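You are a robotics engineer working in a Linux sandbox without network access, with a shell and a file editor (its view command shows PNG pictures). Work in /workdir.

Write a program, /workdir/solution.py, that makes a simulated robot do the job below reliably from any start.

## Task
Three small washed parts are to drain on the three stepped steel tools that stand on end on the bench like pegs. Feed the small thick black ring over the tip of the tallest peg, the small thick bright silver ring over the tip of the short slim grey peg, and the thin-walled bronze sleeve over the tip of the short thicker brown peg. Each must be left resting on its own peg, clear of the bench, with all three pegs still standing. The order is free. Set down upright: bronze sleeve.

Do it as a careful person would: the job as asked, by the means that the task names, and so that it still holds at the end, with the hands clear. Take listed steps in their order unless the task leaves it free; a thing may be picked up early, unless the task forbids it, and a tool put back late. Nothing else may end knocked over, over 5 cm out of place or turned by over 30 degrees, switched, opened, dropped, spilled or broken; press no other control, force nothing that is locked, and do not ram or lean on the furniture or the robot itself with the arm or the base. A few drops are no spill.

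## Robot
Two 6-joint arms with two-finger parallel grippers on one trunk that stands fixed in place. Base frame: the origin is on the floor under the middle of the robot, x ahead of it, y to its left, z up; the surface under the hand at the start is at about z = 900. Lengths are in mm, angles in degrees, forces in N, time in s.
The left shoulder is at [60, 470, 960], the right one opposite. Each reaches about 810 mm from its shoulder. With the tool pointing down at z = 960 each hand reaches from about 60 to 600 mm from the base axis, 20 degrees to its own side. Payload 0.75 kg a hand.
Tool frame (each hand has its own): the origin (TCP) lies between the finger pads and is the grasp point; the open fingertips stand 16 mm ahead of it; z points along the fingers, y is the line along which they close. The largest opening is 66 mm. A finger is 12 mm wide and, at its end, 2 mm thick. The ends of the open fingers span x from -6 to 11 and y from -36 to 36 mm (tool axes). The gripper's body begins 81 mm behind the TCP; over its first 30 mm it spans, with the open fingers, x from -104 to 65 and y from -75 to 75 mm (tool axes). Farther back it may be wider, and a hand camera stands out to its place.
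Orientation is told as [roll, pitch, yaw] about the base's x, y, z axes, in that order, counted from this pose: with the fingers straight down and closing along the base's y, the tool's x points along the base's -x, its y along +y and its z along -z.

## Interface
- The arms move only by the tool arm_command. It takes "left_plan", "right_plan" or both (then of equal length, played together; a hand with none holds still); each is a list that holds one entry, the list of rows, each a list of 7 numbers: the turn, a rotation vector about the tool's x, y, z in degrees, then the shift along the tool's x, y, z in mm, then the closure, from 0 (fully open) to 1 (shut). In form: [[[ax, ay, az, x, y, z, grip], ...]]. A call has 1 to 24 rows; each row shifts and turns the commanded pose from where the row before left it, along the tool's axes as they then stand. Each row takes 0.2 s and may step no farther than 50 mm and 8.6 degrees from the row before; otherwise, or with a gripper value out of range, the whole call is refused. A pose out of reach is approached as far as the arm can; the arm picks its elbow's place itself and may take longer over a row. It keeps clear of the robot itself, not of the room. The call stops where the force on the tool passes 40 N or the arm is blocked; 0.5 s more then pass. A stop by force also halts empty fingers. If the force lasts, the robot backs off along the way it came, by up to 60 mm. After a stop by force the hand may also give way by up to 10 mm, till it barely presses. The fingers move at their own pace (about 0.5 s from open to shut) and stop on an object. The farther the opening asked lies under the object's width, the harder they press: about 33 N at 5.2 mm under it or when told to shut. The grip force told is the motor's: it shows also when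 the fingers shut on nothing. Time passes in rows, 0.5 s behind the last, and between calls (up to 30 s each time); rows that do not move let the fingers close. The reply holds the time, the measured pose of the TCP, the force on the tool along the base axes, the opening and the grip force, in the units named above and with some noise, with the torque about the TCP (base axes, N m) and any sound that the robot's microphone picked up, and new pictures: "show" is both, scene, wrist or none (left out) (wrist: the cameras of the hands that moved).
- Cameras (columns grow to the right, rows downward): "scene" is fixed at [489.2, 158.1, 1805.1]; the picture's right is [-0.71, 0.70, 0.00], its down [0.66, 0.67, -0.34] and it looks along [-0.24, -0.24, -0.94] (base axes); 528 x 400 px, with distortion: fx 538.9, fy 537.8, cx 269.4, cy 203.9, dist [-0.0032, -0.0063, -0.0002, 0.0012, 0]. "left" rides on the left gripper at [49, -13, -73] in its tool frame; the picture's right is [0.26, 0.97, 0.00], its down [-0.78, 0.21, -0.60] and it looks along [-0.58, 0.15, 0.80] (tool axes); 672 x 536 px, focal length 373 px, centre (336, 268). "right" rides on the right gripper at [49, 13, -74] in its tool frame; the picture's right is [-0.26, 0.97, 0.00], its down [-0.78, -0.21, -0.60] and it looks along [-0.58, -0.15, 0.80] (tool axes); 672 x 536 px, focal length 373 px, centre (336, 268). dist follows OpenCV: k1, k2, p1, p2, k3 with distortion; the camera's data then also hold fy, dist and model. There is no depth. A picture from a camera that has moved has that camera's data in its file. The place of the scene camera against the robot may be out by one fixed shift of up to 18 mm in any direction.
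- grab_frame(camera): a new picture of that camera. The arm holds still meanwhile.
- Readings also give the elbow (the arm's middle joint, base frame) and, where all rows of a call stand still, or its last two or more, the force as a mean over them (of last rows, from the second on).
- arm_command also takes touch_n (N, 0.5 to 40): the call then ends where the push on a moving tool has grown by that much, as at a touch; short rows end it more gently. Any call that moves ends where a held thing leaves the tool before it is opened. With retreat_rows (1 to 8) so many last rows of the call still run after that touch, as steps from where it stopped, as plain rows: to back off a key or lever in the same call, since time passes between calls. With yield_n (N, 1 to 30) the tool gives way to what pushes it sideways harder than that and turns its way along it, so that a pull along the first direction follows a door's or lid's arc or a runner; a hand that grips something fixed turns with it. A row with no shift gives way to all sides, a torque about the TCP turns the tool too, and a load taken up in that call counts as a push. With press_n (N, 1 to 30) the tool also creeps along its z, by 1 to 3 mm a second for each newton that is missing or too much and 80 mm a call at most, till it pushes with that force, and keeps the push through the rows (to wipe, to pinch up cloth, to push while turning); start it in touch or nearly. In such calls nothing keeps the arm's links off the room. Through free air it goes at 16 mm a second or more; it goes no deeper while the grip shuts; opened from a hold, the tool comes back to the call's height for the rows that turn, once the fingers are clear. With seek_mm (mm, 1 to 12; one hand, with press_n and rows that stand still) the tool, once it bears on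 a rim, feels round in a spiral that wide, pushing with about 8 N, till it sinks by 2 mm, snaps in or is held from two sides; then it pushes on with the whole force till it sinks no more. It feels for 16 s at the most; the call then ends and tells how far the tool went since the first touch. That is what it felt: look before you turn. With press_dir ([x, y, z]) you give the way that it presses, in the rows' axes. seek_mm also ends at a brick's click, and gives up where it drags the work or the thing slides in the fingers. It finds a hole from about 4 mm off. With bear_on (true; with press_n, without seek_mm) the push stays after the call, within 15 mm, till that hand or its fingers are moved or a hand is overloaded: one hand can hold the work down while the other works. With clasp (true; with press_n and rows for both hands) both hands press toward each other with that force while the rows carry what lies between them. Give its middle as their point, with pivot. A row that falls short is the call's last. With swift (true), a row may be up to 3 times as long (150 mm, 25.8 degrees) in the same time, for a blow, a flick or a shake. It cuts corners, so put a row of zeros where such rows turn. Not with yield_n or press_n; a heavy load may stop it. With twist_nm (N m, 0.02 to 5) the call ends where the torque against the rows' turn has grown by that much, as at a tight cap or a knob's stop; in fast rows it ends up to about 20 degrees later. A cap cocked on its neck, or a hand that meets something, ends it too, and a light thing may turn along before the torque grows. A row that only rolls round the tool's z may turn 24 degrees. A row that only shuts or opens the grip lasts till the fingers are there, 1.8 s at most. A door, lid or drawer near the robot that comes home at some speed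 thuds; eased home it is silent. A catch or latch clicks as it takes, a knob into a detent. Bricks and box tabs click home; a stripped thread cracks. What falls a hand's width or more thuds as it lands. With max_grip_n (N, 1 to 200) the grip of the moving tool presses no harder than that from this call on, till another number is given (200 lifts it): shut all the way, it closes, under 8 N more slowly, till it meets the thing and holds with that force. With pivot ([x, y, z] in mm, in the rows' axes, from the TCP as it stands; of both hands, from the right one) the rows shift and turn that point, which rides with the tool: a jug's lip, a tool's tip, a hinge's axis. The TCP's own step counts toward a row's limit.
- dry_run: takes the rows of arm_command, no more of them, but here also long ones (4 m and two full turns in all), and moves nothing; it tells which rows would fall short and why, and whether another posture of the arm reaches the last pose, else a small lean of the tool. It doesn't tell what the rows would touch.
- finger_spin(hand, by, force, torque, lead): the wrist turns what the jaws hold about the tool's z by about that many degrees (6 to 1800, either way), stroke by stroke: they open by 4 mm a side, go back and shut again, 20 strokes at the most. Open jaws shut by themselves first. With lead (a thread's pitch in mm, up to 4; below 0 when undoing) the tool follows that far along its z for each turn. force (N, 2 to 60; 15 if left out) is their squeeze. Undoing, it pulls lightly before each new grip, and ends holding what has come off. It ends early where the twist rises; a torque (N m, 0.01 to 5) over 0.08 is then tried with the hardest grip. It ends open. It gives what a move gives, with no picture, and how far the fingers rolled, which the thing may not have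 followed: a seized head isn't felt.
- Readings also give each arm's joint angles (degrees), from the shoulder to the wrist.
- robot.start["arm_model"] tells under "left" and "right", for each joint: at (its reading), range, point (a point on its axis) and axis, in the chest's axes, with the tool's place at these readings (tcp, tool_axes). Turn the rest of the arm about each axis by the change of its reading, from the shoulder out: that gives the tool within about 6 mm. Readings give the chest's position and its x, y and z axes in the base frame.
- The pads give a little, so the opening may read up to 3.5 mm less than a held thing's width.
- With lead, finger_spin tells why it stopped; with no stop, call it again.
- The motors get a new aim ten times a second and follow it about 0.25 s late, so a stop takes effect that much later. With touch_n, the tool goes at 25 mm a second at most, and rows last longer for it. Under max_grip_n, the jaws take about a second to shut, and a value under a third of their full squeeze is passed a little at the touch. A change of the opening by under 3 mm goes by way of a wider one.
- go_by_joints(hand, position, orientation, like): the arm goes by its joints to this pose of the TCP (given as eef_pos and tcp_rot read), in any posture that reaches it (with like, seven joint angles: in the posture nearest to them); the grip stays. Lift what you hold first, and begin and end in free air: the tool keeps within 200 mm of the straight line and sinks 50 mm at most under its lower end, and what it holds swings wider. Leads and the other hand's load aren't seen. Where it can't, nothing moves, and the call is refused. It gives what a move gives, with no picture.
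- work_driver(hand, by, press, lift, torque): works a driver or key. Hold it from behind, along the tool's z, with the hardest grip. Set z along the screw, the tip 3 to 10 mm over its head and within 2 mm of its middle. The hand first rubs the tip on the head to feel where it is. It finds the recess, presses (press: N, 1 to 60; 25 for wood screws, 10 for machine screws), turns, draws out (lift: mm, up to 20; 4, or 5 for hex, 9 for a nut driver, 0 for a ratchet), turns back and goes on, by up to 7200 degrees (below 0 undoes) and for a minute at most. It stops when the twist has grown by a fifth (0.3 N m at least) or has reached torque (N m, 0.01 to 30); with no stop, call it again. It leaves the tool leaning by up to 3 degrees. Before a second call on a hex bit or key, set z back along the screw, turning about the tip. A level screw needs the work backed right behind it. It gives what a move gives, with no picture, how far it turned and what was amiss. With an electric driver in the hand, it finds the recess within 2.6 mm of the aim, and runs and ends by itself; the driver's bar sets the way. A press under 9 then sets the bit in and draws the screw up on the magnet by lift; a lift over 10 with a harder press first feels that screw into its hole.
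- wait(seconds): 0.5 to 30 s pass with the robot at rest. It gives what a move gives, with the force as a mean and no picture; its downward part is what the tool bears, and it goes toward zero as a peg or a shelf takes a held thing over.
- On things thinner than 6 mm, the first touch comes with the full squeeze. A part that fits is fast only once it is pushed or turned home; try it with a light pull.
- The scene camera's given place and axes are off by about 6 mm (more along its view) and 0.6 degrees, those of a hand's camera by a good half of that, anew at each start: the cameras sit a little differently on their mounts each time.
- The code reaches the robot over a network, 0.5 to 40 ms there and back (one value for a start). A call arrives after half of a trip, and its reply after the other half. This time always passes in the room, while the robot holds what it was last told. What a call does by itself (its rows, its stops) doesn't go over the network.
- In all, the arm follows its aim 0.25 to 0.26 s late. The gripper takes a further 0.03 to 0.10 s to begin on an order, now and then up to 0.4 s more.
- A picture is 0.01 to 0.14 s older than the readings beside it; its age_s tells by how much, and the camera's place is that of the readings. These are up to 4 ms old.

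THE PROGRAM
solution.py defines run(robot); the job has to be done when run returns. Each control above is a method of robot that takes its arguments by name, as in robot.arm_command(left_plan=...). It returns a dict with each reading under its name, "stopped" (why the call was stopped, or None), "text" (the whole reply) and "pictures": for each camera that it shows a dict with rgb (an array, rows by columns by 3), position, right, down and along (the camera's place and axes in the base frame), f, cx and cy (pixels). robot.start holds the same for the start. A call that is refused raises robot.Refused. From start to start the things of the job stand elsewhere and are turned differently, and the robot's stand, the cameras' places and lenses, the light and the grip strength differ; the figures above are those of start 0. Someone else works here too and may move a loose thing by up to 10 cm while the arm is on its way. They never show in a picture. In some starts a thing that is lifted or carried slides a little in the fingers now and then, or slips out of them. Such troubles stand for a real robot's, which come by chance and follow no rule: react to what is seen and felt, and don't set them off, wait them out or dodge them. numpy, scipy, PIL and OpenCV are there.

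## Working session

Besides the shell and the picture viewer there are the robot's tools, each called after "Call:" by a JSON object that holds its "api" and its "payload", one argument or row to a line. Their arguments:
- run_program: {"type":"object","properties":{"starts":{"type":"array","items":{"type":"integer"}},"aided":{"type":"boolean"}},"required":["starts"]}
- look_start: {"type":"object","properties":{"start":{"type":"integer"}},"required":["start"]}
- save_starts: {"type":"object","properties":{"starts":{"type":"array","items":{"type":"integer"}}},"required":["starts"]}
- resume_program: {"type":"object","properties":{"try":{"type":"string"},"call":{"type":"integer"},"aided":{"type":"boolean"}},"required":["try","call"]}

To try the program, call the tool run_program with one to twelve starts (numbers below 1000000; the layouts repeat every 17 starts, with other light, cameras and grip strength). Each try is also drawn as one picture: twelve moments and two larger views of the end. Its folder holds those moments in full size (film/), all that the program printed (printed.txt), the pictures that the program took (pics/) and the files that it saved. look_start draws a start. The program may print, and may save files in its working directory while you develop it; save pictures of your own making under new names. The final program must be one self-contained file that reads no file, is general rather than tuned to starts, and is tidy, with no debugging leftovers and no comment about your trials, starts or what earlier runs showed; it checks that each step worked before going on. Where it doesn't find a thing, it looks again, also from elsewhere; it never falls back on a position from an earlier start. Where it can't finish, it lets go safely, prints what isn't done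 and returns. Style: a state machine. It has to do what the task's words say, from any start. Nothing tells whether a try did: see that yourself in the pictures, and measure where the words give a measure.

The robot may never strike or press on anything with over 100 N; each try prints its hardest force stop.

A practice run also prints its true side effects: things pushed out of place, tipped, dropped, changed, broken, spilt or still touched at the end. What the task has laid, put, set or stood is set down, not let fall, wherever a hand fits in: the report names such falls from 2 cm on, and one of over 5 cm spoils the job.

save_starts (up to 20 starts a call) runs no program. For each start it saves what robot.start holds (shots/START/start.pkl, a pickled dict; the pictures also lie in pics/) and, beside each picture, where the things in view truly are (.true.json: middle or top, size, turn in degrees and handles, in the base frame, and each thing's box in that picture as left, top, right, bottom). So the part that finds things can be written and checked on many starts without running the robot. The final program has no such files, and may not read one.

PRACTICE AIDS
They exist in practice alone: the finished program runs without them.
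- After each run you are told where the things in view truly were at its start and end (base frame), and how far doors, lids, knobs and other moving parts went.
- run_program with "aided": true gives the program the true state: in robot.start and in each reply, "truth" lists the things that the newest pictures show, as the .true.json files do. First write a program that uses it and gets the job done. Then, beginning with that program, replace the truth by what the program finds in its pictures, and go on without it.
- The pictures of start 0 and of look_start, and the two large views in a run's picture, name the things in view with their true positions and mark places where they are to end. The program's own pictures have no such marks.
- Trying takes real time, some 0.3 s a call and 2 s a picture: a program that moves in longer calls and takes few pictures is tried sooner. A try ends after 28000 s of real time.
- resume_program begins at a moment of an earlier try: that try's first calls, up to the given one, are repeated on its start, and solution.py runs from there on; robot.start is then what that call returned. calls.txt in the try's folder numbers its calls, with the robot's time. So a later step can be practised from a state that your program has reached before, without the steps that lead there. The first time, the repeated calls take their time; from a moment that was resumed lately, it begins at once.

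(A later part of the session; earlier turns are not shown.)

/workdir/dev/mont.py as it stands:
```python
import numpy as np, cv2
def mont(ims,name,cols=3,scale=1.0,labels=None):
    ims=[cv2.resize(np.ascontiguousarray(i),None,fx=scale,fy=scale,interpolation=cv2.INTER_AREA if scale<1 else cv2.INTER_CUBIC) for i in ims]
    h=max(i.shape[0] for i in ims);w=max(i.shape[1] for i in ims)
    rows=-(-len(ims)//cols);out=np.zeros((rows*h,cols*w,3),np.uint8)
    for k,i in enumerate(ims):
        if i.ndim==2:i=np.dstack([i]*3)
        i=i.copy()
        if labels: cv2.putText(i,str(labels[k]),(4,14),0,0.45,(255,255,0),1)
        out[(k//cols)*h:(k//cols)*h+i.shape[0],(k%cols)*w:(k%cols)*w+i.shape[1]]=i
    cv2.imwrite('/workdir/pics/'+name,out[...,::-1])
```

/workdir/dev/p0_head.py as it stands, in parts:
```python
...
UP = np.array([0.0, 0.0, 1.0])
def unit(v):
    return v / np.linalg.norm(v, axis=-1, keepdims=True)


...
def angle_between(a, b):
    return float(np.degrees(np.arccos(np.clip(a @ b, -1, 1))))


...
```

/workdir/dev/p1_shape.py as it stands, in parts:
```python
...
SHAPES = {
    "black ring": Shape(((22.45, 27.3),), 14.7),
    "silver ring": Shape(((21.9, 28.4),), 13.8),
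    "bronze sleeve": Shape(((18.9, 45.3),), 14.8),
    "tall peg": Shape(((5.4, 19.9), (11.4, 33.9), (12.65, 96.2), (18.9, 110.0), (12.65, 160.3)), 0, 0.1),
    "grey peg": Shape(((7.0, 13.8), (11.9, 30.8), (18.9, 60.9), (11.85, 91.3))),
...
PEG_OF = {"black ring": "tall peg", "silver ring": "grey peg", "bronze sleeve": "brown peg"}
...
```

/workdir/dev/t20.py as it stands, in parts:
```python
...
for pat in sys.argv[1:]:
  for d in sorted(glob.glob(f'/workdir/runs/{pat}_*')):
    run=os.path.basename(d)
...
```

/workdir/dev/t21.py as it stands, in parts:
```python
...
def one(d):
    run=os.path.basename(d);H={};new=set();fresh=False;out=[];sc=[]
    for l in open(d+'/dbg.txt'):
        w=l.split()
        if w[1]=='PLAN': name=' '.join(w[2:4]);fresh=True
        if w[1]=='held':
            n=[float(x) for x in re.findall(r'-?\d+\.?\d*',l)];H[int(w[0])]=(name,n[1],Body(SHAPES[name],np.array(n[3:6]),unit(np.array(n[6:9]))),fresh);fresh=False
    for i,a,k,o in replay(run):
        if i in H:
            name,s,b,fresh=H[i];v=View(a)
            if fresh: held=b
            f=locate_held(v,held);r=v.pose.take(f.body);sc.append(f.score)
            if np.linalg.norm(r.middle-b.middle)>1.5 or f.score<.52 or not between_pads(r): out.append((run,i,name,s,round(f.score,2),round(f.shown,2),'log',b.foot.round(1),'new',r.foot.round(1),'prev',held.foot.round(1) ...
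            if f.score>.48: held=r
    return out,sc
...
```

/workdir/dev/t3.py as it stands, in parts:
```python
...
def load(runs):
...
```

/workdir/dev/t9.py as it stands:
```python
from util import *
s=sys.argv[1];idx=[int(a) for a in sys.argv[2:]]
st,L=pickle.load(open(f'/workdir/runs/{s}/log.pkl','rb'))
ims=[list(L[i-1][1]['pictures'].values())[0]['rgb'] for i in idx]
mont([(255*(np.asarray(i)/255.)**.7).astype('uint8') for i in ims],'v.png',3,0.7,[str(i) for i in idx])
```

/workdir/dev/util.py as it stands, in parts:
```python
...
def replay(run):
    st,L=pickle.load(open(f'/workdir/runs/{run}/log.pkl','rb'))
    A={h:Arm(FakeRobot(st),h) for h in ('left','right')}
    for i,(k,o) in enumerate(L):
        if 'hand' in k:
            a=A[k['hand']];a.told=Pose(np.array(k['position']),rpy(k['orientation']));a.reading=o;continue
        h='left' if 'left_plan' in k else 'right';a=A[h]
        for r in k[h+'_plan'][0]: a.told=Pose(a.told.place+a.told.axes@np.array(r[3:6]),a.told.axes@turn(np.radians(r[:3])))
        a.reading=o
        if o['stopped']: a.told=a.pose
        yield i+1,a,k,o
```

Call:
{"api": "run_program", "payload": {
  "starts": [39,43,44,45,46,47,48,49,50],
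  "aided": true
}}

```text
start 39: the program ran to its end; ended at 953 s after 343 calls; force stops 0; side effects: none; picture: runs/017_start39/film.png
truly, at the start (base frame, mm): dark spacer middle [426.0, 121.0, 913.0], turned 156.0 degrees; stepped mandrel middle [417.0, -76.0, 980.0], turned -169.0 degrees; steel spacer middle [269.0, -106.0, 914.0], turned -11.0 degrees; puller collet middle [301.0, -287.0, 945.0], turned 166.0 degrees; bronze bush middle [390.0, -300.0, 922.0], turned -133.0 degrees; bush driver middle [426.0, -380.0, 946.0], turned 5.0 degrees; red shop rag middle [346.0, 521.0, 901.0], its own corners [[247.0, 610.0, 901.0], [257.0, 428.0, 901.0], [442.0, 440.0, 902.0], [430.0, 622.0, 901.0]], 92% lying open; inspection cover middle [350.0, 310.0, 904.0], turned -90.0 degrees; gauge needle middle [602.0, 417.0, 1063.0], turned to -0.0 degrees (shut 0.0, open 270.0); oil seal middle [530.0, 530.0, 926.0], slid to 0.0 (shut 0.0, open 8.0); seal carrier middle [530.0, 530.0, 912.0], turned -90.0 degrees; gauge lifter middle [630.0, 391.0, 1011.0], slid to -0.0 (shut 0.0, open 20.0); pliers handle middle [491.0, -212.0, 906.0], turned to -0.0 degrees (shut 0.0, open 14.0); circlip pliers middle [521.0, -231.0, 905.0], turned -90.0 degrees; wire brush middle [330.0, 820.0, 920.0], turned -90.0 degrees; press ram middle [680.0, 630.0, 1148.0], slid to 0.0 (shut 0.0, open 85.0)
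truly, at the end (base frame, mm): dark spacer middle [416.0, -77.0, 1023.0], turned 157.0 degrees; stepped mandrel middle [417.0, -76.0, 980.0], turned -169.0 degrees; steel spacer middle [294.0, -286.0, 997.0], turned -79.0 degrees; puller collet middle [302.0, -287.0, 945.0], turned 165.0 degrees; bronze bush middle [426.0, -380.0, 994.0], turned -97.0 degrees; bush driver middle [426.0, -380.0, 946.0], turned 5.0 degrees; inspection cover middle [350.0, 310.0, 904.0], turned -90.0 degrees; bolted input shaft middle [635.0, -584.0, 1112.0], turned to 0.0 degrees (shut 0.0, open 360.0); oil seal middle [530.0, 530.0, 926.0], slid to 0.0 (shut 0.0, open 8.0); seal carrier middle [530.0, 530.0, 912.0], turned -90.0 degrees; gauge lifter middle [630.0, 391.0, 1011.0], slid to -0.0 (shut 0.0, open 20.0)
truly, parts that move: gauge needle turns from 0 (shut) to 270 (open) degrees: -0 at the start, -0 to -0 on the way, -0 at the end; oil seal slides from 0 (shut) to 8 (open) mm: 0 at the start, 0 to 0 on the way, 0 at the end; gauge lifter slides from 0 (shut) to 20 (open) mm: -0 at the start, -0 to -0 on the way, -0 at the end; pliers handle turns from 0 (shut) to 14 (open) degrees: -0 at the start, -0 to -0 on the way, -0 at the end; press ram slides from 0 (shut) to 85 (open) mm: 0 at the start, 0 to 0 on the way, 0 at the end; bolted input shaft turns from 0 (shut) to 360 (open) degrees: 0 at the start, 0 to 0 on the way, 0 at the end; hosed input shaft turns from 0 (shut) to 360 (open) degrees: -0 at the start, -0 to -0 on the way, -0 at the end; bolt shank slides from 0 (shut) to 63 (open) mm: 0 at the start, 0 to 0 on the way, 0 at the end
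Interrupted in 'feed': the fingers have lost their load
real 968 cpu 396

start 43: the program ran to its end; ended at 205 s after 151 calls; force stops 0; side effects: none; picture: runs/017_start43/film.png
truly, at the start (base frame, mm): dark spacer middle [490.0, 156.0, 913.0], turned 113.0 degrees; stepped mandrel middle [496.0, 38.0, 980.0], turned 8.0 degrees; steel spacer middle [447.0, -88.0, 914.0], turned -156.0 degrees; puller collet middle [581.0, -36.0, 945.0], turned 110.0 degrees; bronze bush middle [457.0, -315.0, 922.0], turned 138.0 degrees; bush driver middle [563.0, -217.0, 946.0], turned -21.0 degrees; red shop rag middle [496.0, 471.0, 901.0], its own corners [[397.0, 560.0, 901.0], [407.0, 378.0, 901.0], [592.0, 390.0, 902.0], [580.0, 572.0, 901.0]], 92% lying open; inspection cover middle [500.0, 260.0, 904.0], turned -90.0 degrees; wire brush middle [480.0, 770.0, 920.0], turned -90.0 degrees; pliers handle middle [641.0, -262.0, 906.0], turned to -0.0 degrees (shut 0.0, open 14.0)
truly, at the end (base frame, mm): dark spacer middle [497.0, 39.0, 1023.0], turned 125.0 degrees; stepped mandrel middle [496.0, 38.0, 980.0], turned 8.0 degrees; steel spacer middle [580.0, -36.0, 975.0], turned -139.0 degrees; puller collet middle [581.0, -36.0, 945.0], turned 110.0 degrees; bronze bush middle [562.0, -217.0, 994.0], turned 168.0 degrees; bush driver middle [563.0, -217.0, 946.0], turned -21.0 degrees; red shop rag middle [496.0, 471.0, 901.0], its own corners [[397.0, 560.0, 901.0], [407.0, 378.0, 901.0], [592.0, 390.0, 902.0], [580.0, 572.0, 901.0]], 92% lying open
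truly, parts that move: pliers handle turns from 0 (shut) to 14 (open) degrees: -0 at the start, -0 to -0 on the way, -0 at the end; gauge lifter slides from 0 (shut) to 20 (open) mm: -0 at the start, -0 to -0 on the way, -0 at the end; oil seal slides from 0 (shut) to 8 (open) mm: 0 at the start, 0 to 0 on the way, 0 at the end; hosed input shaft turns from 0 (shut) to 360 (open) degrees: -0 at the start, -0 to -0 on the way, -0 at the end
real 188 cpu 17

start 44: the program ran to its end; ended at 732 s after 406 calls; force stops 0; side effects: none; picture: runs/017_start44/film.png
truly, at the start (base frame, mm): dark spacer middle [380.0, 93.0, 913.0], turned 2.0 degrees; stepped mandrel middle [430.0, 7.0, 980.0], turned 23.0 degrees; steel spacer middle [351.0, -111.0, 914.0], turned 80.0 degrees; puller collet middle [451.0, -107.0, 945.0], turned 107.0 degrees; bronze bush middle [256.0, -182.0, 922.0], turned -41.0 degrees; bush driver middle [341.0, -187.0, 946.0], turned -24.0 degrees; red shop rag middle [346.0, 571.0, 901.0], its own corners [[248.0, 660.0, 901.0], [257.0, 478.0, 901.0], [442.0, 490.0, 902.0], [430.0, 672.0, 901.0]], 92% lying open; inspection cover middle [350.0, 360.0, 904.0], turned -90.0 degrees; gauge needle middle [602.0, 467.0, 1063.0], turned to -0.0 degrees (shut 0.0, open 270.0); pliers handle middle [491.0, -163.0, 906.0], turned to -0.0 degrees (shut 0.0, open 14.0); oil seal middle [530.0, 580.0, 926.0], slid to 0.0 (shut 0.0, open 8.0); seal carrier middle [530.0, 580.0, 912.0], turned -90.0 degrees; gauge lifter middle [630.0, 441.0, 1011.0], slid to -0.0 (shut 0.0, open 20.0); circlip pliers middle [521.0, -181.0, 905.0], turned -90.0 degrees; neutral switch middle [589.0, -247.0, 910.0], turned -135.0 degrees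; soak pan middle [565.0, 285.0, 925.0], turned -90.0 degrees
truly, at the end (base frame, mm): dark spacer middle [431.0, 6.0, 1023.0], turned 61.0 degrees; stepped mandrel middle [430.0, 7.0, 980.0], turned 23.0 degrees; steel spacer middle [452.0, -107.0, 975.0], turned -166.0 degrees; puller collet middle [451.0, -107.0, 945.0], turned 107.0 degrees; bronze bush middle [341.0, -187.0, 994.0], turned 34.0 degrees; bush driver middle [341.0, -187.0, 946.0], turned -24.0 degrees; inspection cover middle [350.0, 360.0, 904.0], turned -90.0 degrees; bolted input shaft middle [634.0, -535.0, 1112.0], turned to 0.0 degrees (shut 0.0, open 360.0)
truly, parts that move: gauge needle turns from 0 (shut) to 270 (open) degrees: -0 at the start, -0 to -0 on the way, -0 at the end; pliers handle turns from 0 (shut) to 14 (open) degrees: -0 at the start, -0 to -0 on the way, -0 at the end; oil seal slides from 0 (shut) to 8 (open) mm: 0 at the start, 0 to 0 on the way, 0 at the end; gauge lifter slides from 0 (shut) to 20 (open) mm: -0 at the start, -0 to -0 on the way, -0 at the end; press ram slides from 0 (shut) to 85 (open) mm: 0 at the start, 0 to 0 on the way, 0 at the end; bolted input shaft turns from 0 (shut) to 360 (open) degrees: 0 at the start, 0 to 0 on the way, 0 at the end; hosed input shaft turns from 0 (shut) to 360 (open) degrees: -0 at the start, -0 to -0 on the way, -0 at the end
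Interrupted in 'lift': the fingers have lost their load
Interrupted in 'lift': stopped in row 1 (left hand): the held thing left the tool; the commanded pose is now the measured one
real 672 cpu 161

start 45: the program ran to its end; ended at 240 s after 161 calls; force stops 0; side effects: none; picture: runs/017_start45/film.png
truly, at the start (base frame, mm): dark spacer middle [480.0, 252.0, 913.0], turned -175.0 degrees; stepped mandrel middle [438.0, 97.0, 980.0], turned -114.0 degrees; steel spacer middle [306.0, 38.0, 914.0], turned -144.0 degrees; puller collet middle [505.0, 32.0, 945.0], turned -111.0 degrees; bronze bush middle [329.0, -150.0, 922.0], turned -114.0 degrees; bush driver middle [394.0, -262.0, 946.0], turned 115.0 degrees; inspection cover middle [400.0, 360.0, 904.0], turned -90.0 degrees; pliers handle middle [541.0, -163.0, 906.0], turned to -0.0 degrees (shut 0.0, open 14.0); circlip pliers middle [571.0, -181.0, 905.0], turned -90.0 degrees
truly, at the end (base frame, mm): dark spacer middle [439.0, 98.0, 1023.0], turned 165.0 degrees; stepped mandrel middle [438.0, 97.0, 980.0], turned -114.0 degrees; steel spacer middle [506.0, 32.0, 975.0], turned -129.0 degrees; puller collet middle [505.0, 32.0, 945.0], turned -111.0 degrees; bronze bush middle [395.0, -262.0, 994.0], turned -24.0 degrees; bush driver middle [394.0, -262.0, 946.0], turned 115.0 degrees; red shop rag middle [396.0, 571.0, 901.0], its own corners [[298.0, 660.0, 901.0], [307.0, 478.0, 901.0], [492.0, 490.0, 902.0], [480.0, 672.0, 901.0]], 92% lying open; inspection cover middle [400.0, 360.0, 904.0], turned -90.0 degrees; bolted input shaft middle [684.0, -535.0, 1112.0], turned to 0.0 degrees (shut 0.0, open 360.0)
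truly, parts that move: pliers handle turns from 0 (shut) to 14 (open) degrees: -0 at the start, -0 to -0 on the way, -0 at the end; oil seal slides from 0 (shut) to 8 (open) mm: 0 at the start, 0 to 0 on the way, 0 at the end; bolted input shaft turns from 0 (shut) to 360 (open) degrees: 0 at the start, 0 to 0 on the way, 0 at the end; gauge lifter slides from 0 (shut) to 20 (open) mm: -0 at the start, -0 to -0 on the way, -0 at the end; hosed input shaft turns from 0 (shut) to 360 (open) degrees: -0 at the start, -0 to -0 on the way, -0 at the end
real 210 cpu 21

start 46: the program ran to its end; ended at 187 s after 139 calls; force stops 0; side effects: none; picture: runs/017_start46/film.png
truly, at the start (base frame, mm): dark spacer middle [373.0, 158.0, 913.0], turned 5.0 degrees; stepped mandrel middle [345.0, -81.0, 980.0], turned -44.0 degrees; steel spacer middle [295.0, -178.0, 914.0], turned 14.0 degrees; puller collet middle [497.0, -163.0, 945.0], turned 23.0 degrees; bronze bush middle [314.0, -273.0, 922.0], turned -83.0 degrees; bush driver middle [449.0, -298.0, 946.0], turned 25.0 degrees; red shop rag middle [396.0, 471.0, 901.0], its own corners [[297.0, 560.0, 901.0], [307.0, 378.0, 901.0], [492.0, 390.0, 902.0], [480.0, 572.0, 901.0]], 92% lying open; inspection cover middle [400.0, 260.0, 904.0], turned -90.0 degrees; pliers handle middle [541.0, -263.0, 906.0], turned to -0.0 degrees (shut 0.0, open 14.0); oil seal middle [580.0, 480.0, 926.0], slid to 0.0 (shut 0.0, open 8.0); wire brush middle [380.0, 770.0, 920.0], turned -90.0 degrees; gauge needle middle [652.0, 367.0, 1063.0], turned to -0.0 degrees (shut 0.0, open 270.0); circlip pliers middle [571.0, -281.0, 905.0], turned -90.0 degrees; seal carrier middle [580.0, 480.0, 912.0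], turned -90.0 degrees; neutral switch middle [639.0, -347.0, 910.0], turned -135.0 degrees; gauge lifter middle [680.0, 341.0, 1011.0], slid to -0.0 (shut 0.0, open 20.0)
truly, at the end (base frame, mm): dark spacer middle [345.0, -83.0, 1023.0], turned 16.0 degrees; stepped mandrel middle [345.0, -81.0, 980.0], turned -44.0 degrees; steel spacer middle [496.0, -163.0, 975.0], turned -33.0 degrees; puller collet middle [497.0, -163.0, 945.0], turned 23.0 degrees; bronze bush middle [448.0, -298.0, 994.0], turned -27.0 degrees; bush driver middle [449.0, -298.0, 946.0], turned 25.0 degrees; red shop rag middle [396.0, 471.0, 901.0], its own corners [[297.0, 560.0, 901.0], [307.0, 378.0, 901.0], [492.0, 390.0, 902.0], [480.0, 572.0, 901.0]], 92% lying open; wire brush middle [380.0, 770.0, 920.0], turned -90.0 degrees; inspection cover middle [400.0, 260.0, 904.0], turned -90.0 degrees; oil seal middle [580.0, 480.0, 926.0], slid to 0.0 (shut 0.0, open 8.0)
truly, parts that move: pliers handle turns from 0 (shut) to 14 (open) degrees: -0 at the start, -0 to -0 on the way, -0 at the end; oil seal slides from 0 (shut) to 8 (open) mm: 0 at the start, 0 to 0 on the way, 0 at the end; gauge needle turns from 0 (shut) to 270 (open) degrees: -0 at the start, -0 to -0 on the way, -0 at the end; gauge lifter slides from 0 (shut) to 20 (open) mm: -0 at the start, -0 to -0 on the way, -0 at the end; press ram slides from 0 (shut) to 85 (open) mm: 0 at the start, 0 to 0 on the way, 0 at the end
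real 173 cpu 15

start 47: the program ran to its end; ended at 271 s after 209 calls; force stops 0; side effects: none; picture: runs/017_start47/film.png
truly, at the start (base frame, mm): dark spacer middle [337.0, 272.0, 913.0], turned 136.0 degrees; stepped mandrel middle [316.0, 165.0, 980.0], turned 28.0 degrees; steel spacer middle [413.0, 49.0, 914.0], turned -127.0 degrees; puller collet middle [413.0, -31.0, 945.0], turned -84.0 degrees; bronze bush middle [264.0, -193.0, 922.0], turned 73.0 degrees; bush driver middle [408.0, -129.0, 946.0], turned 131.0 degrees; bolted input shaft middle [635.0, -384.0, 1112.0], turned to 0.0 degrees (shut 0.0, open 360.0); pliers handle middle [491.0, -12.0, 906.0], turned to -0.0 degrees (shut 0.0, open 14.0); circlip pliers middle [521.0, -31.0, 905.0], turned -90.0 degrees; spanners drawer middle [410.0, -550.0, 740.0], slid to 0.0 (shut 0.0, open 400.0)
truly, at the end (base frame, mm): dark spacer middle [317.0, 166.0, 1023.0], turned -179.0 degrees; stepped mandrel middle [316.0, 165.0, 980.0], turned 28.0 degrees; steel spacer middle [412.0, -30.0, 975.0], turned -75.0 degrees; puller collet middle [413.0, -31.0, 945.0], turned -84.0 degrees; bronze bush middle [408.0, -129.0, 994.0], turned 115.0 degrees; bush driver middle [408.0, -129.0, 946.0], turned 131.0 degrees; inspection cover middle [350.0, 510.0, 904.0], turned -90.0 degrees; bolted input shaft middle [635.0, -384.0, 1112.0], turned to 0.0 degrees (shut 0.0, open 360.0); soak pan middle [565.0, 435.0, 925.0], turned -90.0 degrees
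truly, parts that move: bolted input shaft turns from 0 (shut) to 360 (open) degrees: 0 at the start, 0 to 0 on the way, 0 at the end; pliers handle turns from 0 (shut) to 14 (open) degrees: -0 at the start, -0 to -0 on the way, -0 at the end; spanners drawer slides from 0 (shut) to 400 (open) mm: 0 at the start, 0 to 0 on the way, 0 at the end; gauge lifter slides from 0 (shut) to 20 (open) mm: -0 at the start, -0 to -0 on the way, -0 at the end; hosed input shaft turns from 0 (shut) to 360 (open) degrees: -0 at the start, -0 to -0 on the way, -0 at the end
Interrupted in 'lift': the fingers have lost their load
real 262 cpu 28

start 48: the program ran to its end; ended at 222 s after 160 calls; force stops 0; side effects: none; picture: runs/017_start48/film.png
truly, at the start (base frame, mm): dark spacer middle [367.0, 73.0, 913.0], turned -97.0 degrees; stepped mandrel middle [303.0, 80.0, 980.0], turned 35.0 degrees; steel spacer middle [247.0, -46.0, 914.0], turned -77.0 degrees; puller collet middle [320.0, 6.0, 945.0], turned 17.0 degrees; bronze bush middle [250.0, -316.0, 922.0], turned -82.0 degrees; bush driver middle [276.0, -162.0, 946.0], turned 43.0 degrees; red shop rag middle [346.0, 521.0, 901.0], its own corners [[247.0, 610.0, 901.0], [257.0, 428.0, 901.0], [442.0, 440.0, 902.0], [430.0, 622.0, 901.0]], 92% lying open; inspection cover middle [350.0, 310.0, 904.0], turned -90.0 degrees; gauge needle middle [602.0, 417.0, 1063.0], turned to -0.0 degrees (shut 0.0, open 270.0); pliers handle middle [491.0, -212.0, 906.0], turned to -0.0 degrees (shut 0.0, open 14.0); oil seal middle [530.0, 530.0, 926.0], slid to 0.0 (shut 0.0, open 8.0); circlip pliers middle [521.0, -231.0, 905.0], turned -90.0 degrees; seal carrier middle [530.0, 530.0, 912.0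], turned -90.0 degrees; gauge lifter middle [630.0, 391.0, 1011.0], slid to -0.0 (shut 0.0, open 20.0); neutral switch middle [589.0, -296.0, 910.0], turned -135.0 degrees; wire brush middle [330.0, 820.0, 920.0], turned -90.0 degrees
truly, at the end (base frame, mm): dark spacer middle [303.0, 81.0, 1023.0], turned -31.0 degrees; stepped mandrel middle [303.0, 80.0, 980.0], turned 35.0 degrees; steel spacer middle [319.0, 6.0, 975.0], turned -52.0 degrees; puller collet middle [320.0, 6.0, 945.0], turned 17.0 degrees; bronze bush middle [276.0, -162.0, 994.0], turned 35.0 degrees; bush driver middle [276.0, -162.0, 946.0], turned 43.0 degrees; red shop rag middle [346.0, 521.0, 901.0], its own corners [[247.0, 610.0, 901.0], [257.0, 428.0, 901.0], [442.0, 440.0, 902.0], [430.0, 622.0, 901.0]], 92% lying open; inspection cover middle [350.0, 310.0, 904.0], turned -90.0 degrees; bolted input shaft middle [635.0, -584.0, 1112.0], turned to 0.0 degrees (shut 0.0, open 360.0); oil seal middle [530.0, 530.0, 926.0], slid to 0.0 (shut 0.0, open 8.0); seal carrier middle [530.0, 530.0, 912.0], turned -90.0 degrees; gauge lifter middle [630.0, 391.0, 1011.0], slid to -0.0 (shut 0.0, open 20.0)
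truly, parts that move: gauge needle turns from 0 (shut) to 270 (open) degrees: -0 at the start, -0 to -0 on the way, -0 at the end; pliers handle turns from 0 (shut) to 14 (open) degrees: -0 at the start, -0 to -0 on the way, -0 at the end; oil seal slides from 0 (shut) to 8 (open) mm: 0 at the start, 0 to 0 on the way, 0 at the end; gauge lifter slides from 0 (shut) to 20 (open) mm: -0 at the start, -0 to -0 on the way, -0 at the end; press ram slides from 0 (shut) to 85 (open) mm: 0 at the start, 0 to 0 on the way, 0 at the end; bolted input shaft turns from 0 (shut) to 360 (open) degrees: 0 at the start, 0 to 0 on the way, 0 at the end; hosed input shaft turns from 0 (shut) to 360 (open) degrees: -0 at the start, -0 to -0 on the way, -0 at the end
Interrupted in 'lift': the fingers have lost their load
real 207 cpu 23

start 49: the program ran to its end; ended at 207 s after 161 calls; force stops 0; side effects: none; picture: runs/017_start49/film.png
truly, at the start (base frame, mm): dark spacer middle [407.0, 154.0, 913.0], turned 172.0 degrees; stepped mandrel middle [341.0, 66.0, 980.0], turned 8.0 degrees; steel spacer middle [329.0, -129.0, 914.0], turned -71.0 degrees; puller collet middle [503.0, 14.0, 945.0], turned 157.0 degrees; bronze bush middle [357.0, -259.0, 922.0], turned 148.0 degrees; bush driver middle [484.0, -196.0, 946.0], turned -10.0 degrees; red shop rag middle [396.0, 521.0, 901.0], its own corners [[297.0, 610.0, 901.0], [307.0, 428.0, 901.0], [492.0, 440.0, 902.0], [480.0, 622.0, 901.0]], 92% lying open; inspection cover middle [400.0, 310.0, 904.0], turned -90.0 degrees; gauge needle middle [652.0, 417.0, 1063.0], turned to -0.0 degrees (shut 0.0, open 270.0); oil seal middle [580.0, 530.0, 926.0], slid to 0.0 (shut 0.0, open 8.0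); seal carrier middle [580.0, 530.0, 912.0], turned -90.0 degrees; pliers handle middle [541.0, -212.0, 906.0], turned to -0.0 degrees (shut 0.0, open 14.0); wire brush middle [380.0, 820.0, 920.0], turned -90.0 degrees; gauge lifter middle [680.0, 391.0, 1011.0], slid to -0.0 (shut 0.0, open 20.0); circlip pliers middle [571.0, -231.0, 905.0], turned -90.0 degrees
truly, at the end (base frame, mm): dark spacer middle [340.0, 65.0, 1023.0], turned 169.0 degrees; stepped mandrel middle [341.0, 66.0, 980.0], turned 8.0 degrees; steel spacer middle [503.0, 15.0, 975.0], turned -64.0 degrees; puller collet middle [503.0, 14.0, 945.0], turned 157.0 degrees; bronze bush middle [484.0, -197.0, 994.0], turned -172.0 degrees; bush driver middle [484.0, -196.0, 946.0], turned -10.0 degrees; red shop rag middle [396.0, 521.0, 901.0], its own corners [[297.0, 610.0, 901.0], [307.0, 428.0, 901.0], [492.0, 440.0, 902.0], [480.0, 622.0, 901.0]], 92% lying open; inspection cover middle [400.0, 310.0, 904.0], turned -90.0 degrees; wire brush middle [380.0, 820.0, 920.0], turned -90.0 degrees
truly, parts that move: gauge needle turns from 0 (shut) to 270 (open) degrees: -0 at the start, -0 to -0 on the way, -0 at the end; oil seal slides from 0 (shut) to 8 (open) mm: 0 at the start, 0 to 0 on the way, 0 at the end; pliers handle turns from 0 (shut) to 14 (open) degrees: -0 at the start, -0 to -0 on the way, -0 at the end; gauge lifter slides from 0 (shut) to 20 (open) mm: -0 at the start, -0 to -0 on the way, -0 at the end; bolted input shaft turns from 0 (shut) to 360 (open) degrees: 0 at the start, 0 to 0 on the way, 0 at the end; hosed input shaft turns from 0 (shut) to 360 (open) degrees: -0 at the start, -0 to -0 on the way, -0 at the end
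real 187 cpu 13

start 50: the program ran to its end; ended at 240 s after 164 calls; force stops 0; side effects: none; picture: runs/017_start50/film.png
truly, at the start (base frame, mm): dark spacer middle [331.0, 179.0, 913.0], turned 113.0 degrees; stepped mandrel middle [365.0, 35.0, 980.0], turned -151.0 degrees; steel spacer middle [270.0, 17.0, 914.0], turned 56.0 degrees; puller collet middle [440.0, 2.0, 945.0], turned 56.0 degrees; bronze bush middle [353.0, -147.0, 922.0], turned 93.0 degrees; bush driver middle [411.0, -279.0, 946.0], turned 86.0 degrees; red shop rag middle [346.0, 521.0, 901.0], its own corners [[247.0, 610.0, 901.0], [257.0, 428.0, 901.0], [442.0, 440.0, 902.0], [430.0, 622.0, 901.0]], 92% lying open; inspection cover middle [350.0, 310.0, 904.0], turned -90.0 degrees; gauge needle middle [602.0, 417.0, 1063.0], turned to -0.0 degrees (shut 0.0, open 270.0); pliers handle middle [491.0, -212.0, 906.0], turned to -0.0 degrees (shut 0.0, open 14.0); oil seal middle [530.0, 530.0, 926.0], slid to 0.0 (shut 0.0, open 8.0); circlip pliers middle [521.0, -231.0, 905.0], turned -90.0 degrees; seal carrier middle [530.0, 530.0, 912.0], turned -90.0 degrees; gauge lifter middle [630.0, 391.0, 1011.0], slid to -0.0 (shut 0.0, open 20.0); wire brush middle [330.0, 820.0, 920.0], turned -90.0 degrees; neutral switch middle [589.0, -296.0, 910.0], turned -135.0 degrees
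truly, at the end (base frame, mm): dark spacer middle [365.0, 36.0, 1023.0], turned 145.0 degrees; stepped mandrel middle [365.0, 35.0, 980.0], turned -151.0 degrees; steel spacer middle [440.0, 2.0, 975.0], turned 121.0 degrees; puller collet middle [440.0, 2.0, 945.0], turned 56.0 degrees; bronze bush middle [411.0, -279.0, 994.0], turned 73.0 degrees; bush driver middle [411.0, -279.0, 946.0], turned 85.0 degrees; inspection cover middle [350.0, 310.0, 904.0], turned -90.0 degrees; bolted input shaft middle [635.0, -584.0, 1112.0], turned to 0.0 degrees (shut 0.0, open 360.0)
truly, parts that move: gauge needle turns from 0 (shut) to 270 (open) degrees: -0 at the start, -0 to -0 on the way, -0 at the end; pliers handle turns from 0 (shut) to 14 (open) degrees: -0 at the start, -0 to -0 on the way, -0 at the end; oil seal slides from 0 (shut) to 8 (open) mm: 0 at the start, 0 to 0 on the way, 0 at the end; gauge lifter slides from 0 (shut) to 20 (open) mm: -0 at the start, -0 to -0 on the way, -0 at the end; bolted input shaft turns from 0 (shut) to 360 (open) degrees: 0 at the start, 0 to 0 on the way, 0 at the end; press ram slides from 0 (shut) to 85 (open) mm: 0 at the start, 0 to 0 on the way, 0 at the end; hosed input shaft turns from 0 (shut) to 360 (open) degrees: -0 at the start, -0 to -0 on the way, -0 at the end
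real 223 cpu 27
```

```bash
cd /workdir/dev && ./rep.sh 017 39; ./rep.sh 017 44; ./rep.sh 017 | grep -o "back_off\|set_down\|MISS" | sort | uniq -c; grep -n "STATE recover" ../runs/017_start39/dbg.txt; grep "seated silver" ../runs/017_start39/dbg.txt | head -20
```

```text
== 017_start39

  15 silver ring right 1.2 24 True arr(36,7) back_off@40 arr(27,2) MISS(grey 0.57 132 0.74)@59 recover@71 survey@72 MISS(grey 1.0 322 0.47)@74 adopt(grey 0.62 297,-288 )@74 adopt(grey 0.65 300,-285 )@76 
  88 black ring right 4.2 48 True arr(24,1) back_off@116 arr(25,2) [entry 1.0 on 2.1 end -50.5 pegtilt 0 held 0.63] 
  146 bronze sleeve right 5.9 4 True arr(32,5) [entry 0.9 on 1.2 end -19.8 pegtilt 0 held 0.73] survey@182 MISS(grey 1.0 303 0.45)@184 adopt(grey 0.61 300,-287 )@184 MISS(tall 0.68 462 0.49)@186 adopt(grey 0.63 300,-285 )@186 MISS(grey 1.0 374 0.47)@192 adopt(grey 0.73 299,-286 )@194 adopt(silver 0.68 211,-171 L)@203 
  203 silver ring right -2.2 40 False MISS(silver 1.0 218 0.33)@207 survey@207 MISS(grey 1.0 300 0.48)@212 adopt(grey 0.61 301,-287 )@212 MISS(grey 1.0 374 0.49)@216 adopt(grey 0.72 298,-286 )@218 MISS(tall 0.68 545 0.5)@225 adopt(silver 0.61 322,-264 )@227 
  227 silver ring right 11.9 0 True MISS(grey 0.57 187 0.53)@230 MISS(silver 0.65 221 0.75)@230 survey@230 MISS(grey 1.0 302 0.47)@234 adopt(grey 0.6 300,-287 )@234 adopt(grey 0.6 302,-286 )@236 adopt(grey 0.73 298,-287 )@240 adopt(silver 0.61 211,-174 L)@249 
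  249 silver ring right -0.1 40 False MISS(silver 1.0 219 0.34)@253 survey@253 MISS(grey 1.0 301 0.47)@258 adopt(grey 0.61 301,-287 )@258 adopt(grey 0.61 303,-286 )@260 adopt(grey 0.73 299,-287 )@264 MISS(grey 1.0 396 0.49)@284 adopt(grey 0.73 299,-287 )@284 adopt(silver 0.58 308,286 L)@307 
  307 silver ring left 2.0 28 False MISS(silver 1.0 219 0.26)@309 survey@309 MISS(grey 1.0 376 0.47)@318 adopt(grey 0.72 299,-287 )@320 MISS(grey 1.0 394 0.49)@340 adopt(grey 0.72 300,-287 )@340
== 017_start44

  15 bronze sleeve right 1.0 24 True MISS(bronze 1.0 153 0.12)@19 survey@19 adopt(bronze 0.79 265,-266 )@21 
  24 black ring left 1.7 40 True 
  26 black ring left 2.8 40 True MISS(tall 0.22 187 0.5)@42 arr(37,5) MISS(tall 0.19 173 0.52)@44 set_down@44 lower@49 survey@63 adopt(tall 0.79 440,27 )@65 
  70 bronze sleeve right 2.9 28 True arr(35,4) [entry 0.8 on 1.1 end -19.8 pegtilt 0 held 0.74] 
  108 black ring left 3.7 40 True recover@122 survey@123 adopt(black 0.92 367,88 )@125 
  128 black ring left 4.6 40 True MISS(tall 0.18 185 0.85)@145 arr(32,5) MISS(tall 0.17 176 0.76)@147 set_down@147 lower@152 survey@165 adopt(tall 0.78 431,23 )@167 
  170 black ring left 5.6 40 True REPLY(row 1 held thing left) recover@185 survey@186 adopt(black 0.94 374,90 )@189 
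  192 black ring left 6.6 40 True MISS(tall 0.21 185 0.86)@209 arr(34,5) MISS(tall 0.19 177 0.85)@211 set_down@211 lower@216 survey@228 adopt(tall 0.79 431,25 )@230 
  233 silver ring right 7.0 40 True arr(40,10) [entry 0.3 on 1.4 end -31.1 pegtilt 0 held 0.77] 
  270 black ring left 7.6 40 True MISS(tall 0.19 185 0.85)@287 arr(36,3) MISS(tall 0.18 172 0.77)@289 set_down@289 MISS(grey 0.6 294 0.46)@291 lower@294 MISS(grey 1.0 325 0.49)@307 survey@307 adopt(tall 0.8 430,24 )@309 adopt(grey 0.67 456,-94 )@312 
  314 black ring left 8.6 40 True MISS(tall 0.2 184 0.84)@331 arr(36,2) MISS(tall 0.19 175 0.78)@333 set_down@333 lower@338 survey@350 adopt(tall 0.79 420,19 )@352 
  357 black ring left 9.5 40 True MISS(tall 0.17 185 0.85)@373 arr(33,4) [entry 1.5 on 1.8 end -50.0 pegtilt 1 held 0.65] survey@400
     39 MISS
      7 back_off
      5 set_down
123:71 STATE recover
11 seated silver ring 0.64 351 0.48 [ 2.   1.1 -7.9] 22.5
74 seated silver ring 0.67 297 0.66 [ 20.   15.6 -23.4] 5.0
88 seated silver ring 0.65 349 0.63 [0.5 0.  2.8] 3.5
184 seated silver ring 0.65 276 0.45 [-4.  -1.1  9.7] 3.8
188 seated silver ring 0.67 304 0.54 [-3.   4.2 12.2] 3.1
192 seated silver ring 0.64 347 0.68 [  3.7  13.  -10.5] 4.9
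212 seated silver ring 0.65 274 0.44 [-0.3  1.5  9.7] 4.2
216 seated silver ring 0.64 347 0.62 [  1.6  13.8 -10.3] 4.9
232 seated silver ring 0.67 282 0.62 [0.3 8.1 4.3] 3.5
234 seated silver ring 0.65 275 0.43 [-1.2 -0.2 10.4] 3.5
258 seated silver ring 0.65 274 0.44 [-0.6  1.2  9.4] 4.1
284 seated silver ring 0.67 370 0.52 [-2.9 -1.5  8.4] 5.3
286 seated silver ring 0.67 381 0.6 [0.6 4.4 6.9] 3.9
316 seated silver ring 0.67 294 0.65 [ 7.   4.2 -6.2] 4.0
318 seated silver ring 0.64 349 0.61 [-3.   8.3  1.4] 3.3
340 seated silver ring 0.67 368 0.54 [-1.3  0.9  5.5] 5.2
342 seated silver ring 0.67 381 0.61 [3.6 5.9 2.6] 3.9
```

```bash
cd /workdir/runs; awk '$1>=28 && $1<=72' 017_start39/dbg.txt | cut -c1-110 | uniq; echo; awk '($1>=40 && $1<=45) || ($1>=145 && $1<=147) || ($1>=373 && $1<=380)' 017_start44/dbg.txt | cut -c1-110 | uniq; cd ../dev; python3 t9.py 017_start39 40 $(awk '$2=="held" && $1>46 && $1<72 {print $1}' ../runs/017_start39/dbg.txt | tail -3) 74 88
```

```text
29 STATE align
30    TRUE steel spacer gap 37.0 [-5.  0.] tilt 1 0
30 held 0.81 0.67 [10.5 -2.5 22.7] [-22.6  -0.4 -52.7]
30 absorb grey peg False 0.82 0.44 [-6.5  1.4 -1.4  0.3  0.3] 3.1
30 offset 36.1 [-7.2  1.3] [-0.  -0.4]
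32    TRUE steel spacer gap 28.0 [ 2. -2.] tilt 2 0
32 held 0.8 0.67 [10.2 -2.5 22.7] [-22.6  -0.4 -52.7]
32 absorb grey peg False 0.78 0.6 [ 0.3 -0.5 -0.8  0.1  0. ] 0.6
32 offset 27.3 [ 0.4 -0.5] [0.2 0.3]
32 STATE feed
32 offset 27.3 [ 0.4 -0.5] [0.2 0.3]
33 offset 23.7 [-0.  -0.7] [0.1 0.1]
34 offset 19.1 [-0.2 -0.4] [-0.1  0.2]
35 offset 14.2 [0.4 0.4] [-0.1  0.2]
36    TRUE steel spacer gap 14.0 [ 2. -1.] tilt 2 0
36 held 0.78 0.68 [10.2 -2.1 22.5] [-22.6  -0.4 -52.7]
36 absorb grey peg False 0.77 0.55 [ 0.3 -0.2  0.3  0.4 -0.4] 0.4
36 offset 13.9 [ 0.7 -0. ] [-0.2  0.3]
37 offset 10.5 [0.  0.3] [0.  0.6]
38 offset 7.1 [ 0.1 -0.4] [0.  0.7]
39 offset 2.9 [-0.5 -1.6] [0.  0.6]
40    TRUE steel spacer gap 3.0 [ 1. -2.] tilt 2 0
40 held 0.79 0.67 [10.1 -2.3 22.4] [-22.6  -0.4 -52.6]
40 absorb grey peg False 0.78 0.48 [ 0.2 -0.2  0.4  0.4 -0.4] 0.7
40 offset 2.5 [-0.4 -1.5] [-0.1  0.7]
40 STATE back_off
40 offset 2.5 [-0.4 -1.5] [-0.1  0.7]
41 STATE align
42    TRUE steel spacer gap 28.0 [2. 0.] tilt 3 0
42 held 0.8 0.67 [10.5 -2.2 22.5] [-22.6  -0.4 -52.7]
42 absorb grey peg False 0.75 0.58 [ 0.2 -0.1 -1.3  0.3  0.1] 1.0
42 offset 27.4 [0.8 1.8] [0.2 2. ]
44    TRUE steel spacer gap 32.0 [ 1. -3.] tilt 1 0
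44 held 0.8 0.67 [10.3 -2.4 22.6] [-22.6  -0.4 -52.7]
44 absorb grey peg False 0.75 0.59 [ 0.1  0.  -0.7  0.   0.2] 0.3
44 offset 31.6 [ 0.  -1.7] [-0.2 -0.1]
44 STATE feed
44 offset 31.6 [ 0.  -1.7] [-0.2 -0.1]
45 offset 29.3 [-1.3 -1.9] [-0.4 -0.5]
46 offset 25.3 [ 0.2 -0.7] [-0.1 -0.2]
47 offset 21.0 [-0.1  0.1] [-0.1 -0.3]
48 offset 18.6 [-0.7  0.3] [-0.3 -0.3]
49 offset 14.7 [-0.   0.9] [-0.2 -0.3]
50    TRUE steel spacer gap 14.0 [1. 0.] tilt 1 0
50 held 0.76 0.67 [10.4 -2.3 22.8] [-22.7  -0.3 -52.6]
50 absorb grey peg False 0.78 0.55 [ 0.1 -0.2  0.4  0.3 -0.3] 0.3
50 offset 13.9 [0.2 0.8] [-0.2 -0.2]
51 offset 11.0 [0.3 0.5] [-0.2 -0.3]
52 offset 7.0 [-0.4 -0.9] [-0.1 -0.4]
53 offset 3.4 [ 0.3 -0.1] [-0.  -0.4]
54    TRUE steel spacer gap 4.0 [ 2. -1.] tilt 1 0
54 held 0.81 0.67 [10.4 -2.1 22.4] [-22.6  -0.4 -52.6]
54 absorb grey peg False 0.78 0.49 [ 0.1 -0.   0.3  0.2 -0.3] 0.3
54 offset 3.3 [ 0.6 -0.3] [-0.1 -0.4]
55 offset -0.4 [ 0.7 -0.5] [-0.2 -0.5]
56 offset -3.0 [-1.4 -0.3] [-0.6 -0.5]
57 offset -4.0 [-3.5  1.1] [-1.2 -0.3]
58 offset -6.7 [-2.7  0.5] [-1.1 -0.6]
59    TRUE steel spacer gap -18.0 [ 3. -1.] tilt 21 5
59 held 0.78 0.73 [ 5.6 -2.2 24.4] [ -2.9  -0.1 -57.2]
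59 absorb grey peg False 0.74 0.5 [ 6.9 -1.1  0.9  4.4 -0.7] 96.0
59 MISS grey peg 0.57 132 0.74
59 offset -11.8 [-5.3  1.2] [-20.3   4.3]
60 offset -12.7 [-3.9  0.4] [-19.9   4.1]
61 offset -13.4 [-2.7 -0.9] [-19.5   3.7]
62 offset -15.0 [-2.  -1.6] [-19.1   3.2]
63 offset -17.5 [-0.1 -1.6] [-18.6   3. ]
64    TRUE steel spacer gap -21.0 [ 6. -1.] tilt 28 2
64 held 0.77 0.73 [ 1.8 -2.6 19.4] [  5.5  -0.4 -57. ]
64 absorb grey peg False 0.75 0.56 [ 3.4  0.3  0.1  2.2 -0.1] 20.9
64 offset -14.5 [ 1.7 -0.5] [-26.8   4.5]
65 offset -16.0 [ 1.6 -0.5] [-26.9   4.2]
66 offset -19.8 [ 1.6 -0. ] [-26.7   4.1]
67 offset -22.0 [ 0.9 -0.4] [-26.8   3.8]
68 offset -27.8 [1.3 0.3] [-26.4   4. ]
69    TRUE steel spacer gap -21.0 [ 7. -1.] tilt 30 0
69 held 0.73 0.59 [ 0.3 -2.7  2. ] [  8.7  -1.6 -56.6]
69 absorb grey peg False 0.74 0.54 [-1.1 -1.1 -1.  -0.7 -0.6] 6.2
69 offset -14.5 [ 3.5 -0.1] [-28.7   4.1]
70 offset -20.5 [ 4.  -0.8] [-28.3   4.3]
71 STATE recover
72 STATE survey

40 held 0.88 0.7 [17.  -1.4 16.2] [-37.3   0.1 -43.5]
40 STATE carry
41 STATE align
42    TRUE dark spacer gap 35.0 [-15. -16.] tilt 2 0
42 held 0.78 0.68 [18.7 -1.1 15.4] [-37.4   0.1 -43.4]
42 absorb tall peg False 0.5 0.22 [19.9 -6.6 -9.2  0.  -1. ] 29.4
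42 MISS tall peg 0.22 187 0.5
42 offset 37.4 [ 3.8 -3.8] [ 0.3 -0.2]
44    TRUE dark spacer gap 22.0 [-19. -12.] tilt 2 0
44 held 0.75 0.67 [18.9 -1.1 15.2] [-37.4   0.1 -43.4]
44 absorb tall peg False 0.52 0.17 [-24.4  -3.9  11.1   1.2   0.6] 50.7
44 MISS tall peg 0.19 173 0.52
44 STATE set_down
145    TRUE dark spacer gap 32.0 [-13. -14.] tilt 3 0
145 held 0.73 0.68 [18.4 -1.1 18.7] [-35.1   0.5 -45.3]
145 absorb tall peg False 0.85 0.16 [-14.   -8.9   2.9   0.3   0.8] 28.0
145 MISS tall peg 0.18 185 0.85
145 offset 32.4 [-1.7 -5.1] [-2.2  1.9]
147    TRUE dark spacer gap 20.0 [-12.  -9.] tilt 3 0
147 held 0.77 0.68 [18.3 -1.  18.8] [-35.    0.3 -45.3]
147 absorb tall peg False 0.76 0.19 [-12.4 -10.8   0.7   0.8   0.5] 27.2
147 MISS tall peg 0.17 176 0.76
147 STATE set_down
373    TRUE dark spacer gap 33.0 [-16. -11.] tilt 3 0
373 held 0.79 0.68 [18.7 -1.1 19.1] [-33.9   0.1 -46.2]
373 absorb tall peg False 0.85 0.13 [-14.2  -7.8   3.9   0.    0.5] 25.9
373 MISS tall peg 0.17 185 0.85
373 offset 33.2 [-3.8 -2.4] [-2.5  3.1]
375    TRUE dark spacer gap 13.0 [-14.  -8.] tilt 3 0
375 held 0.76 0.68 [18.8 -1.1 19.1] [-34.    0.1 -46.1]
375 absorb tall peg False 0.91 0.18 [-12.7  -9.4   1.5   0.4   1.2] 24.9
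375 offset 13.6 [-14.   -9.1] [ 0.4 -1.6]
377    TRUE dark spacer gap 17.0 [-1.  2.] tilt 3 0
377 held 0.79 0.69 [19.1 -0.4 20. ] [-35.6   0.3 -44.9]
377 absorb tall peg False 0.86 0.18 [-0.2 -0.4 -0.3  0.4  0.5] 1.1
377 offset 15.9 [-1.4  1.1] [ 1.7 -2.9]
379    TRUE dark spacer gap 30.0 [1. 4.] tilt 1 0
379 held 0.77 0.68 [18.9 -0.6 18.9] [-33.9   0.1 -46.2]
379 absorb tall peg False 0.84 0.19 [ 0.  -0.1  0.5 -0.   0.1] 0.2
379 offset 29.2 [0.7 3.1] [-1.4  2. ]
380 STATE feed
380 offset 12.1 [-0.9  1.6] [ 0.9 -1. ]
```

View /workdir/pics/v.png

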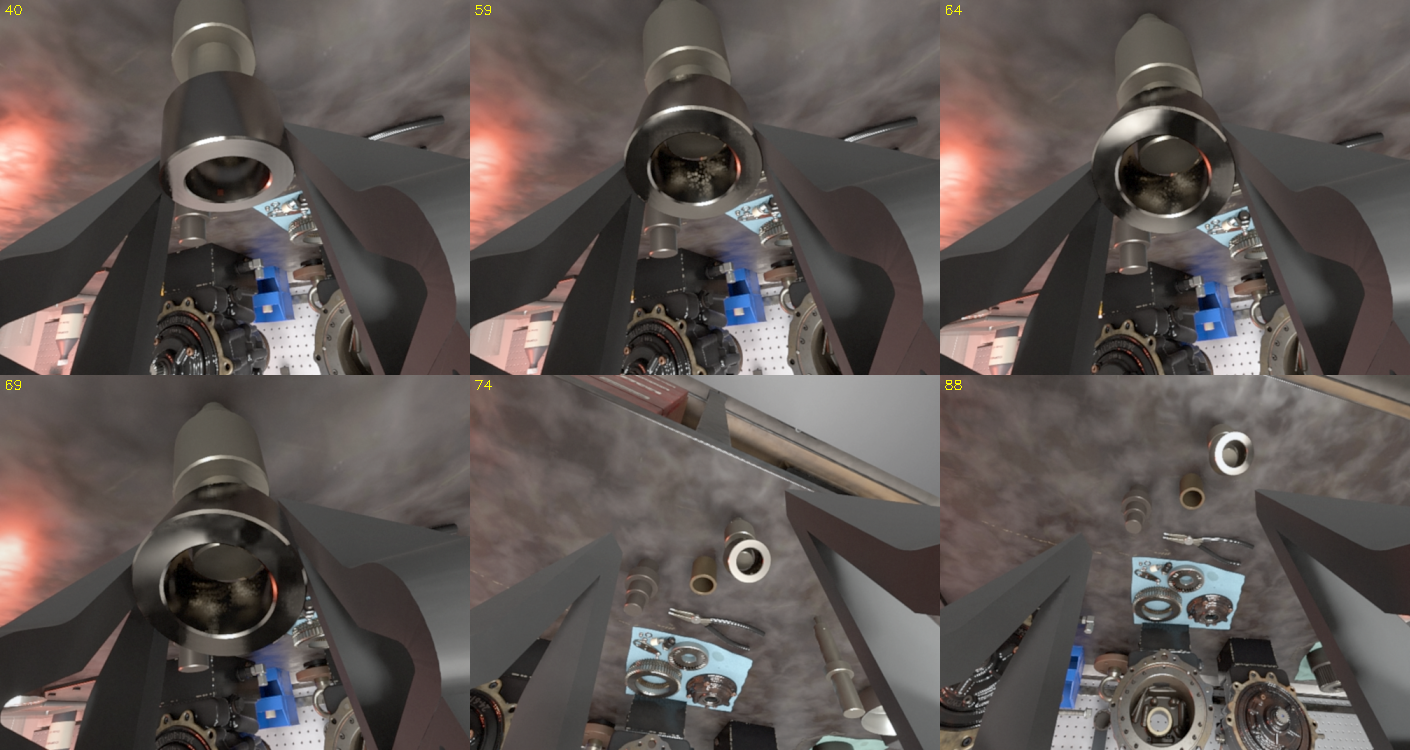

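```bash
cd /workdir/dev; python3 - <<'P'
import pickle
s,L=pickle.load(open('../runs/017_start39/log.pkl','rb'))
print([t for t in L[53][1]['truth'] if t['name'] in('steel spacer','puller collet')])
P
cat > t23.py <<'P'
# true minus estimated offset (peg - part), forward/side, per feed
from util import *
import re
rows=[]
for pat in sys.argv[1:]:
  for d in sorted(glob.glob(f'/workdir/runs/{pat}_*')):
    run=os.path.basename(d)
    if not os.path.exists(d+'/log.pkl'): continue
    Q={i:(a.pose,a.inward) for i,a,k,o in replay(run)}
    cur=[];T=None;st=None
    def flush():
        if len(cur)>1: rows.append((run,name,*np.mean(cur,0)))
        cur.clear()
    for l in open(d+'/dbg.txt'):
        w=l.split();n=[float(x) for x in re.findall(r'-?\d+\.?\d*',l)]
        if w[1]=='PLAN': flush();name=' '.join(w[2:4])
        if w[1]=='STATE': st=w[2]
        if w[1]=='TRUE': T=n
        if w[1]=='offset' and T and T[0]==n[0] and st=='feed' and 0<T[1]<20 and T[5]==0:
            p,inw=Q[int(n[0])];f=unit(-p.axes[:2,0]);F=np.array([f,[-f[1]*inw,f[0]*inw]])
            est=np.array(n[2:4])-SHAPES[name].height/2*np.radians(n[4:6])
            cur.append([angle_between(p.axes[:,2],-UP),*(F@(np.array(T[2:4])-est)),T[1]-n[1],T[4],np.hypot(*n[4:6])]);T=None
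    flush()
for name in PEG_OF:
    A=np.array([r[2:] for r in rows if r[1]==name])
    for lo,hi in((0,27),(27,36),(36,70)):
        B=A[(A[:,0]>=lo)&(A[:,0]<hi)]
        if len(B): print(name,len(B),'lean,fwd,side,gap,truetilt,esttilt',B.mean(0),'sd',B.std(0)[1:5])
P
python3 t23.py 009 010 011 012 015 016 017
```

```text
[{'name': 'steel spacer', 'centre': [299.0, -286.0, 1009.0], 'size': [46.0, 46.0, 28.0], 'yaw': -82.0, 'tilt': 1, 'foot_top_z': [995.0, 1024.0]}, {'name': 'puller collet', 'centre': [301.0, -287.0, 945.0], 'size': [38.0, 37.0, 91.0], 'yaw': 166.0, 'tilt': 0, 'foot_top_z': [900.0, 991.0]}]
black ring 9 lean,fwd,side,gap,truetilt,esttilt [24.9   0.54 -0.11 -0.13  0.94  1.1 ] sd [0.45 0.37 0.47 0.6 ]
black ring 11 lean,fwd,side,gap,truetilt,esttilt [30.38  0.44  0.05 -0.19  1.14  1.23] sd [0.37 0.25 0.58 0.74]
black ring 19 lean,fwd,side,gap,truetilt,esttilt [43.78  0.7  -0.31  0.27 11.13  1.25] sd [ 0.75  0.27  0.62 38.87]
silver ring 10 lean,fwd,side,gap,truetilt,esttilt [23.03  0.04 -0.26 -0.24 19.3   1.02] sd [ 0.86  0.26  0.6  53.41]
silver ring 13 lean,fwd,side,gap,truetilt,esttilt [31.22  0.32 -0.09  0.44  0.72  0.78] sd [0.49 0.25 0.57 0.79]
silver ring 19 lean,fwd,side,gap,truetilt,esttilt [43.52  0.83 -0.01  0.76  1.89  1.2 ] sd [0.74 0.35 0.57 1.51]
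bronze sleeve 11 lean,fwd,side,gap,truetilt,esttilt [22.64  0.42  0.21  0.39  1.08  0.86] sd [0.98 1.06 1.92 1.13]
bronze sleeve 31 lean,fwd,side,gap,truetilt,esttilt [28.97  0.59 -0.09  0.81 18.42  0.71] sd [ 0.82  0.33  0.85 52.74]
```

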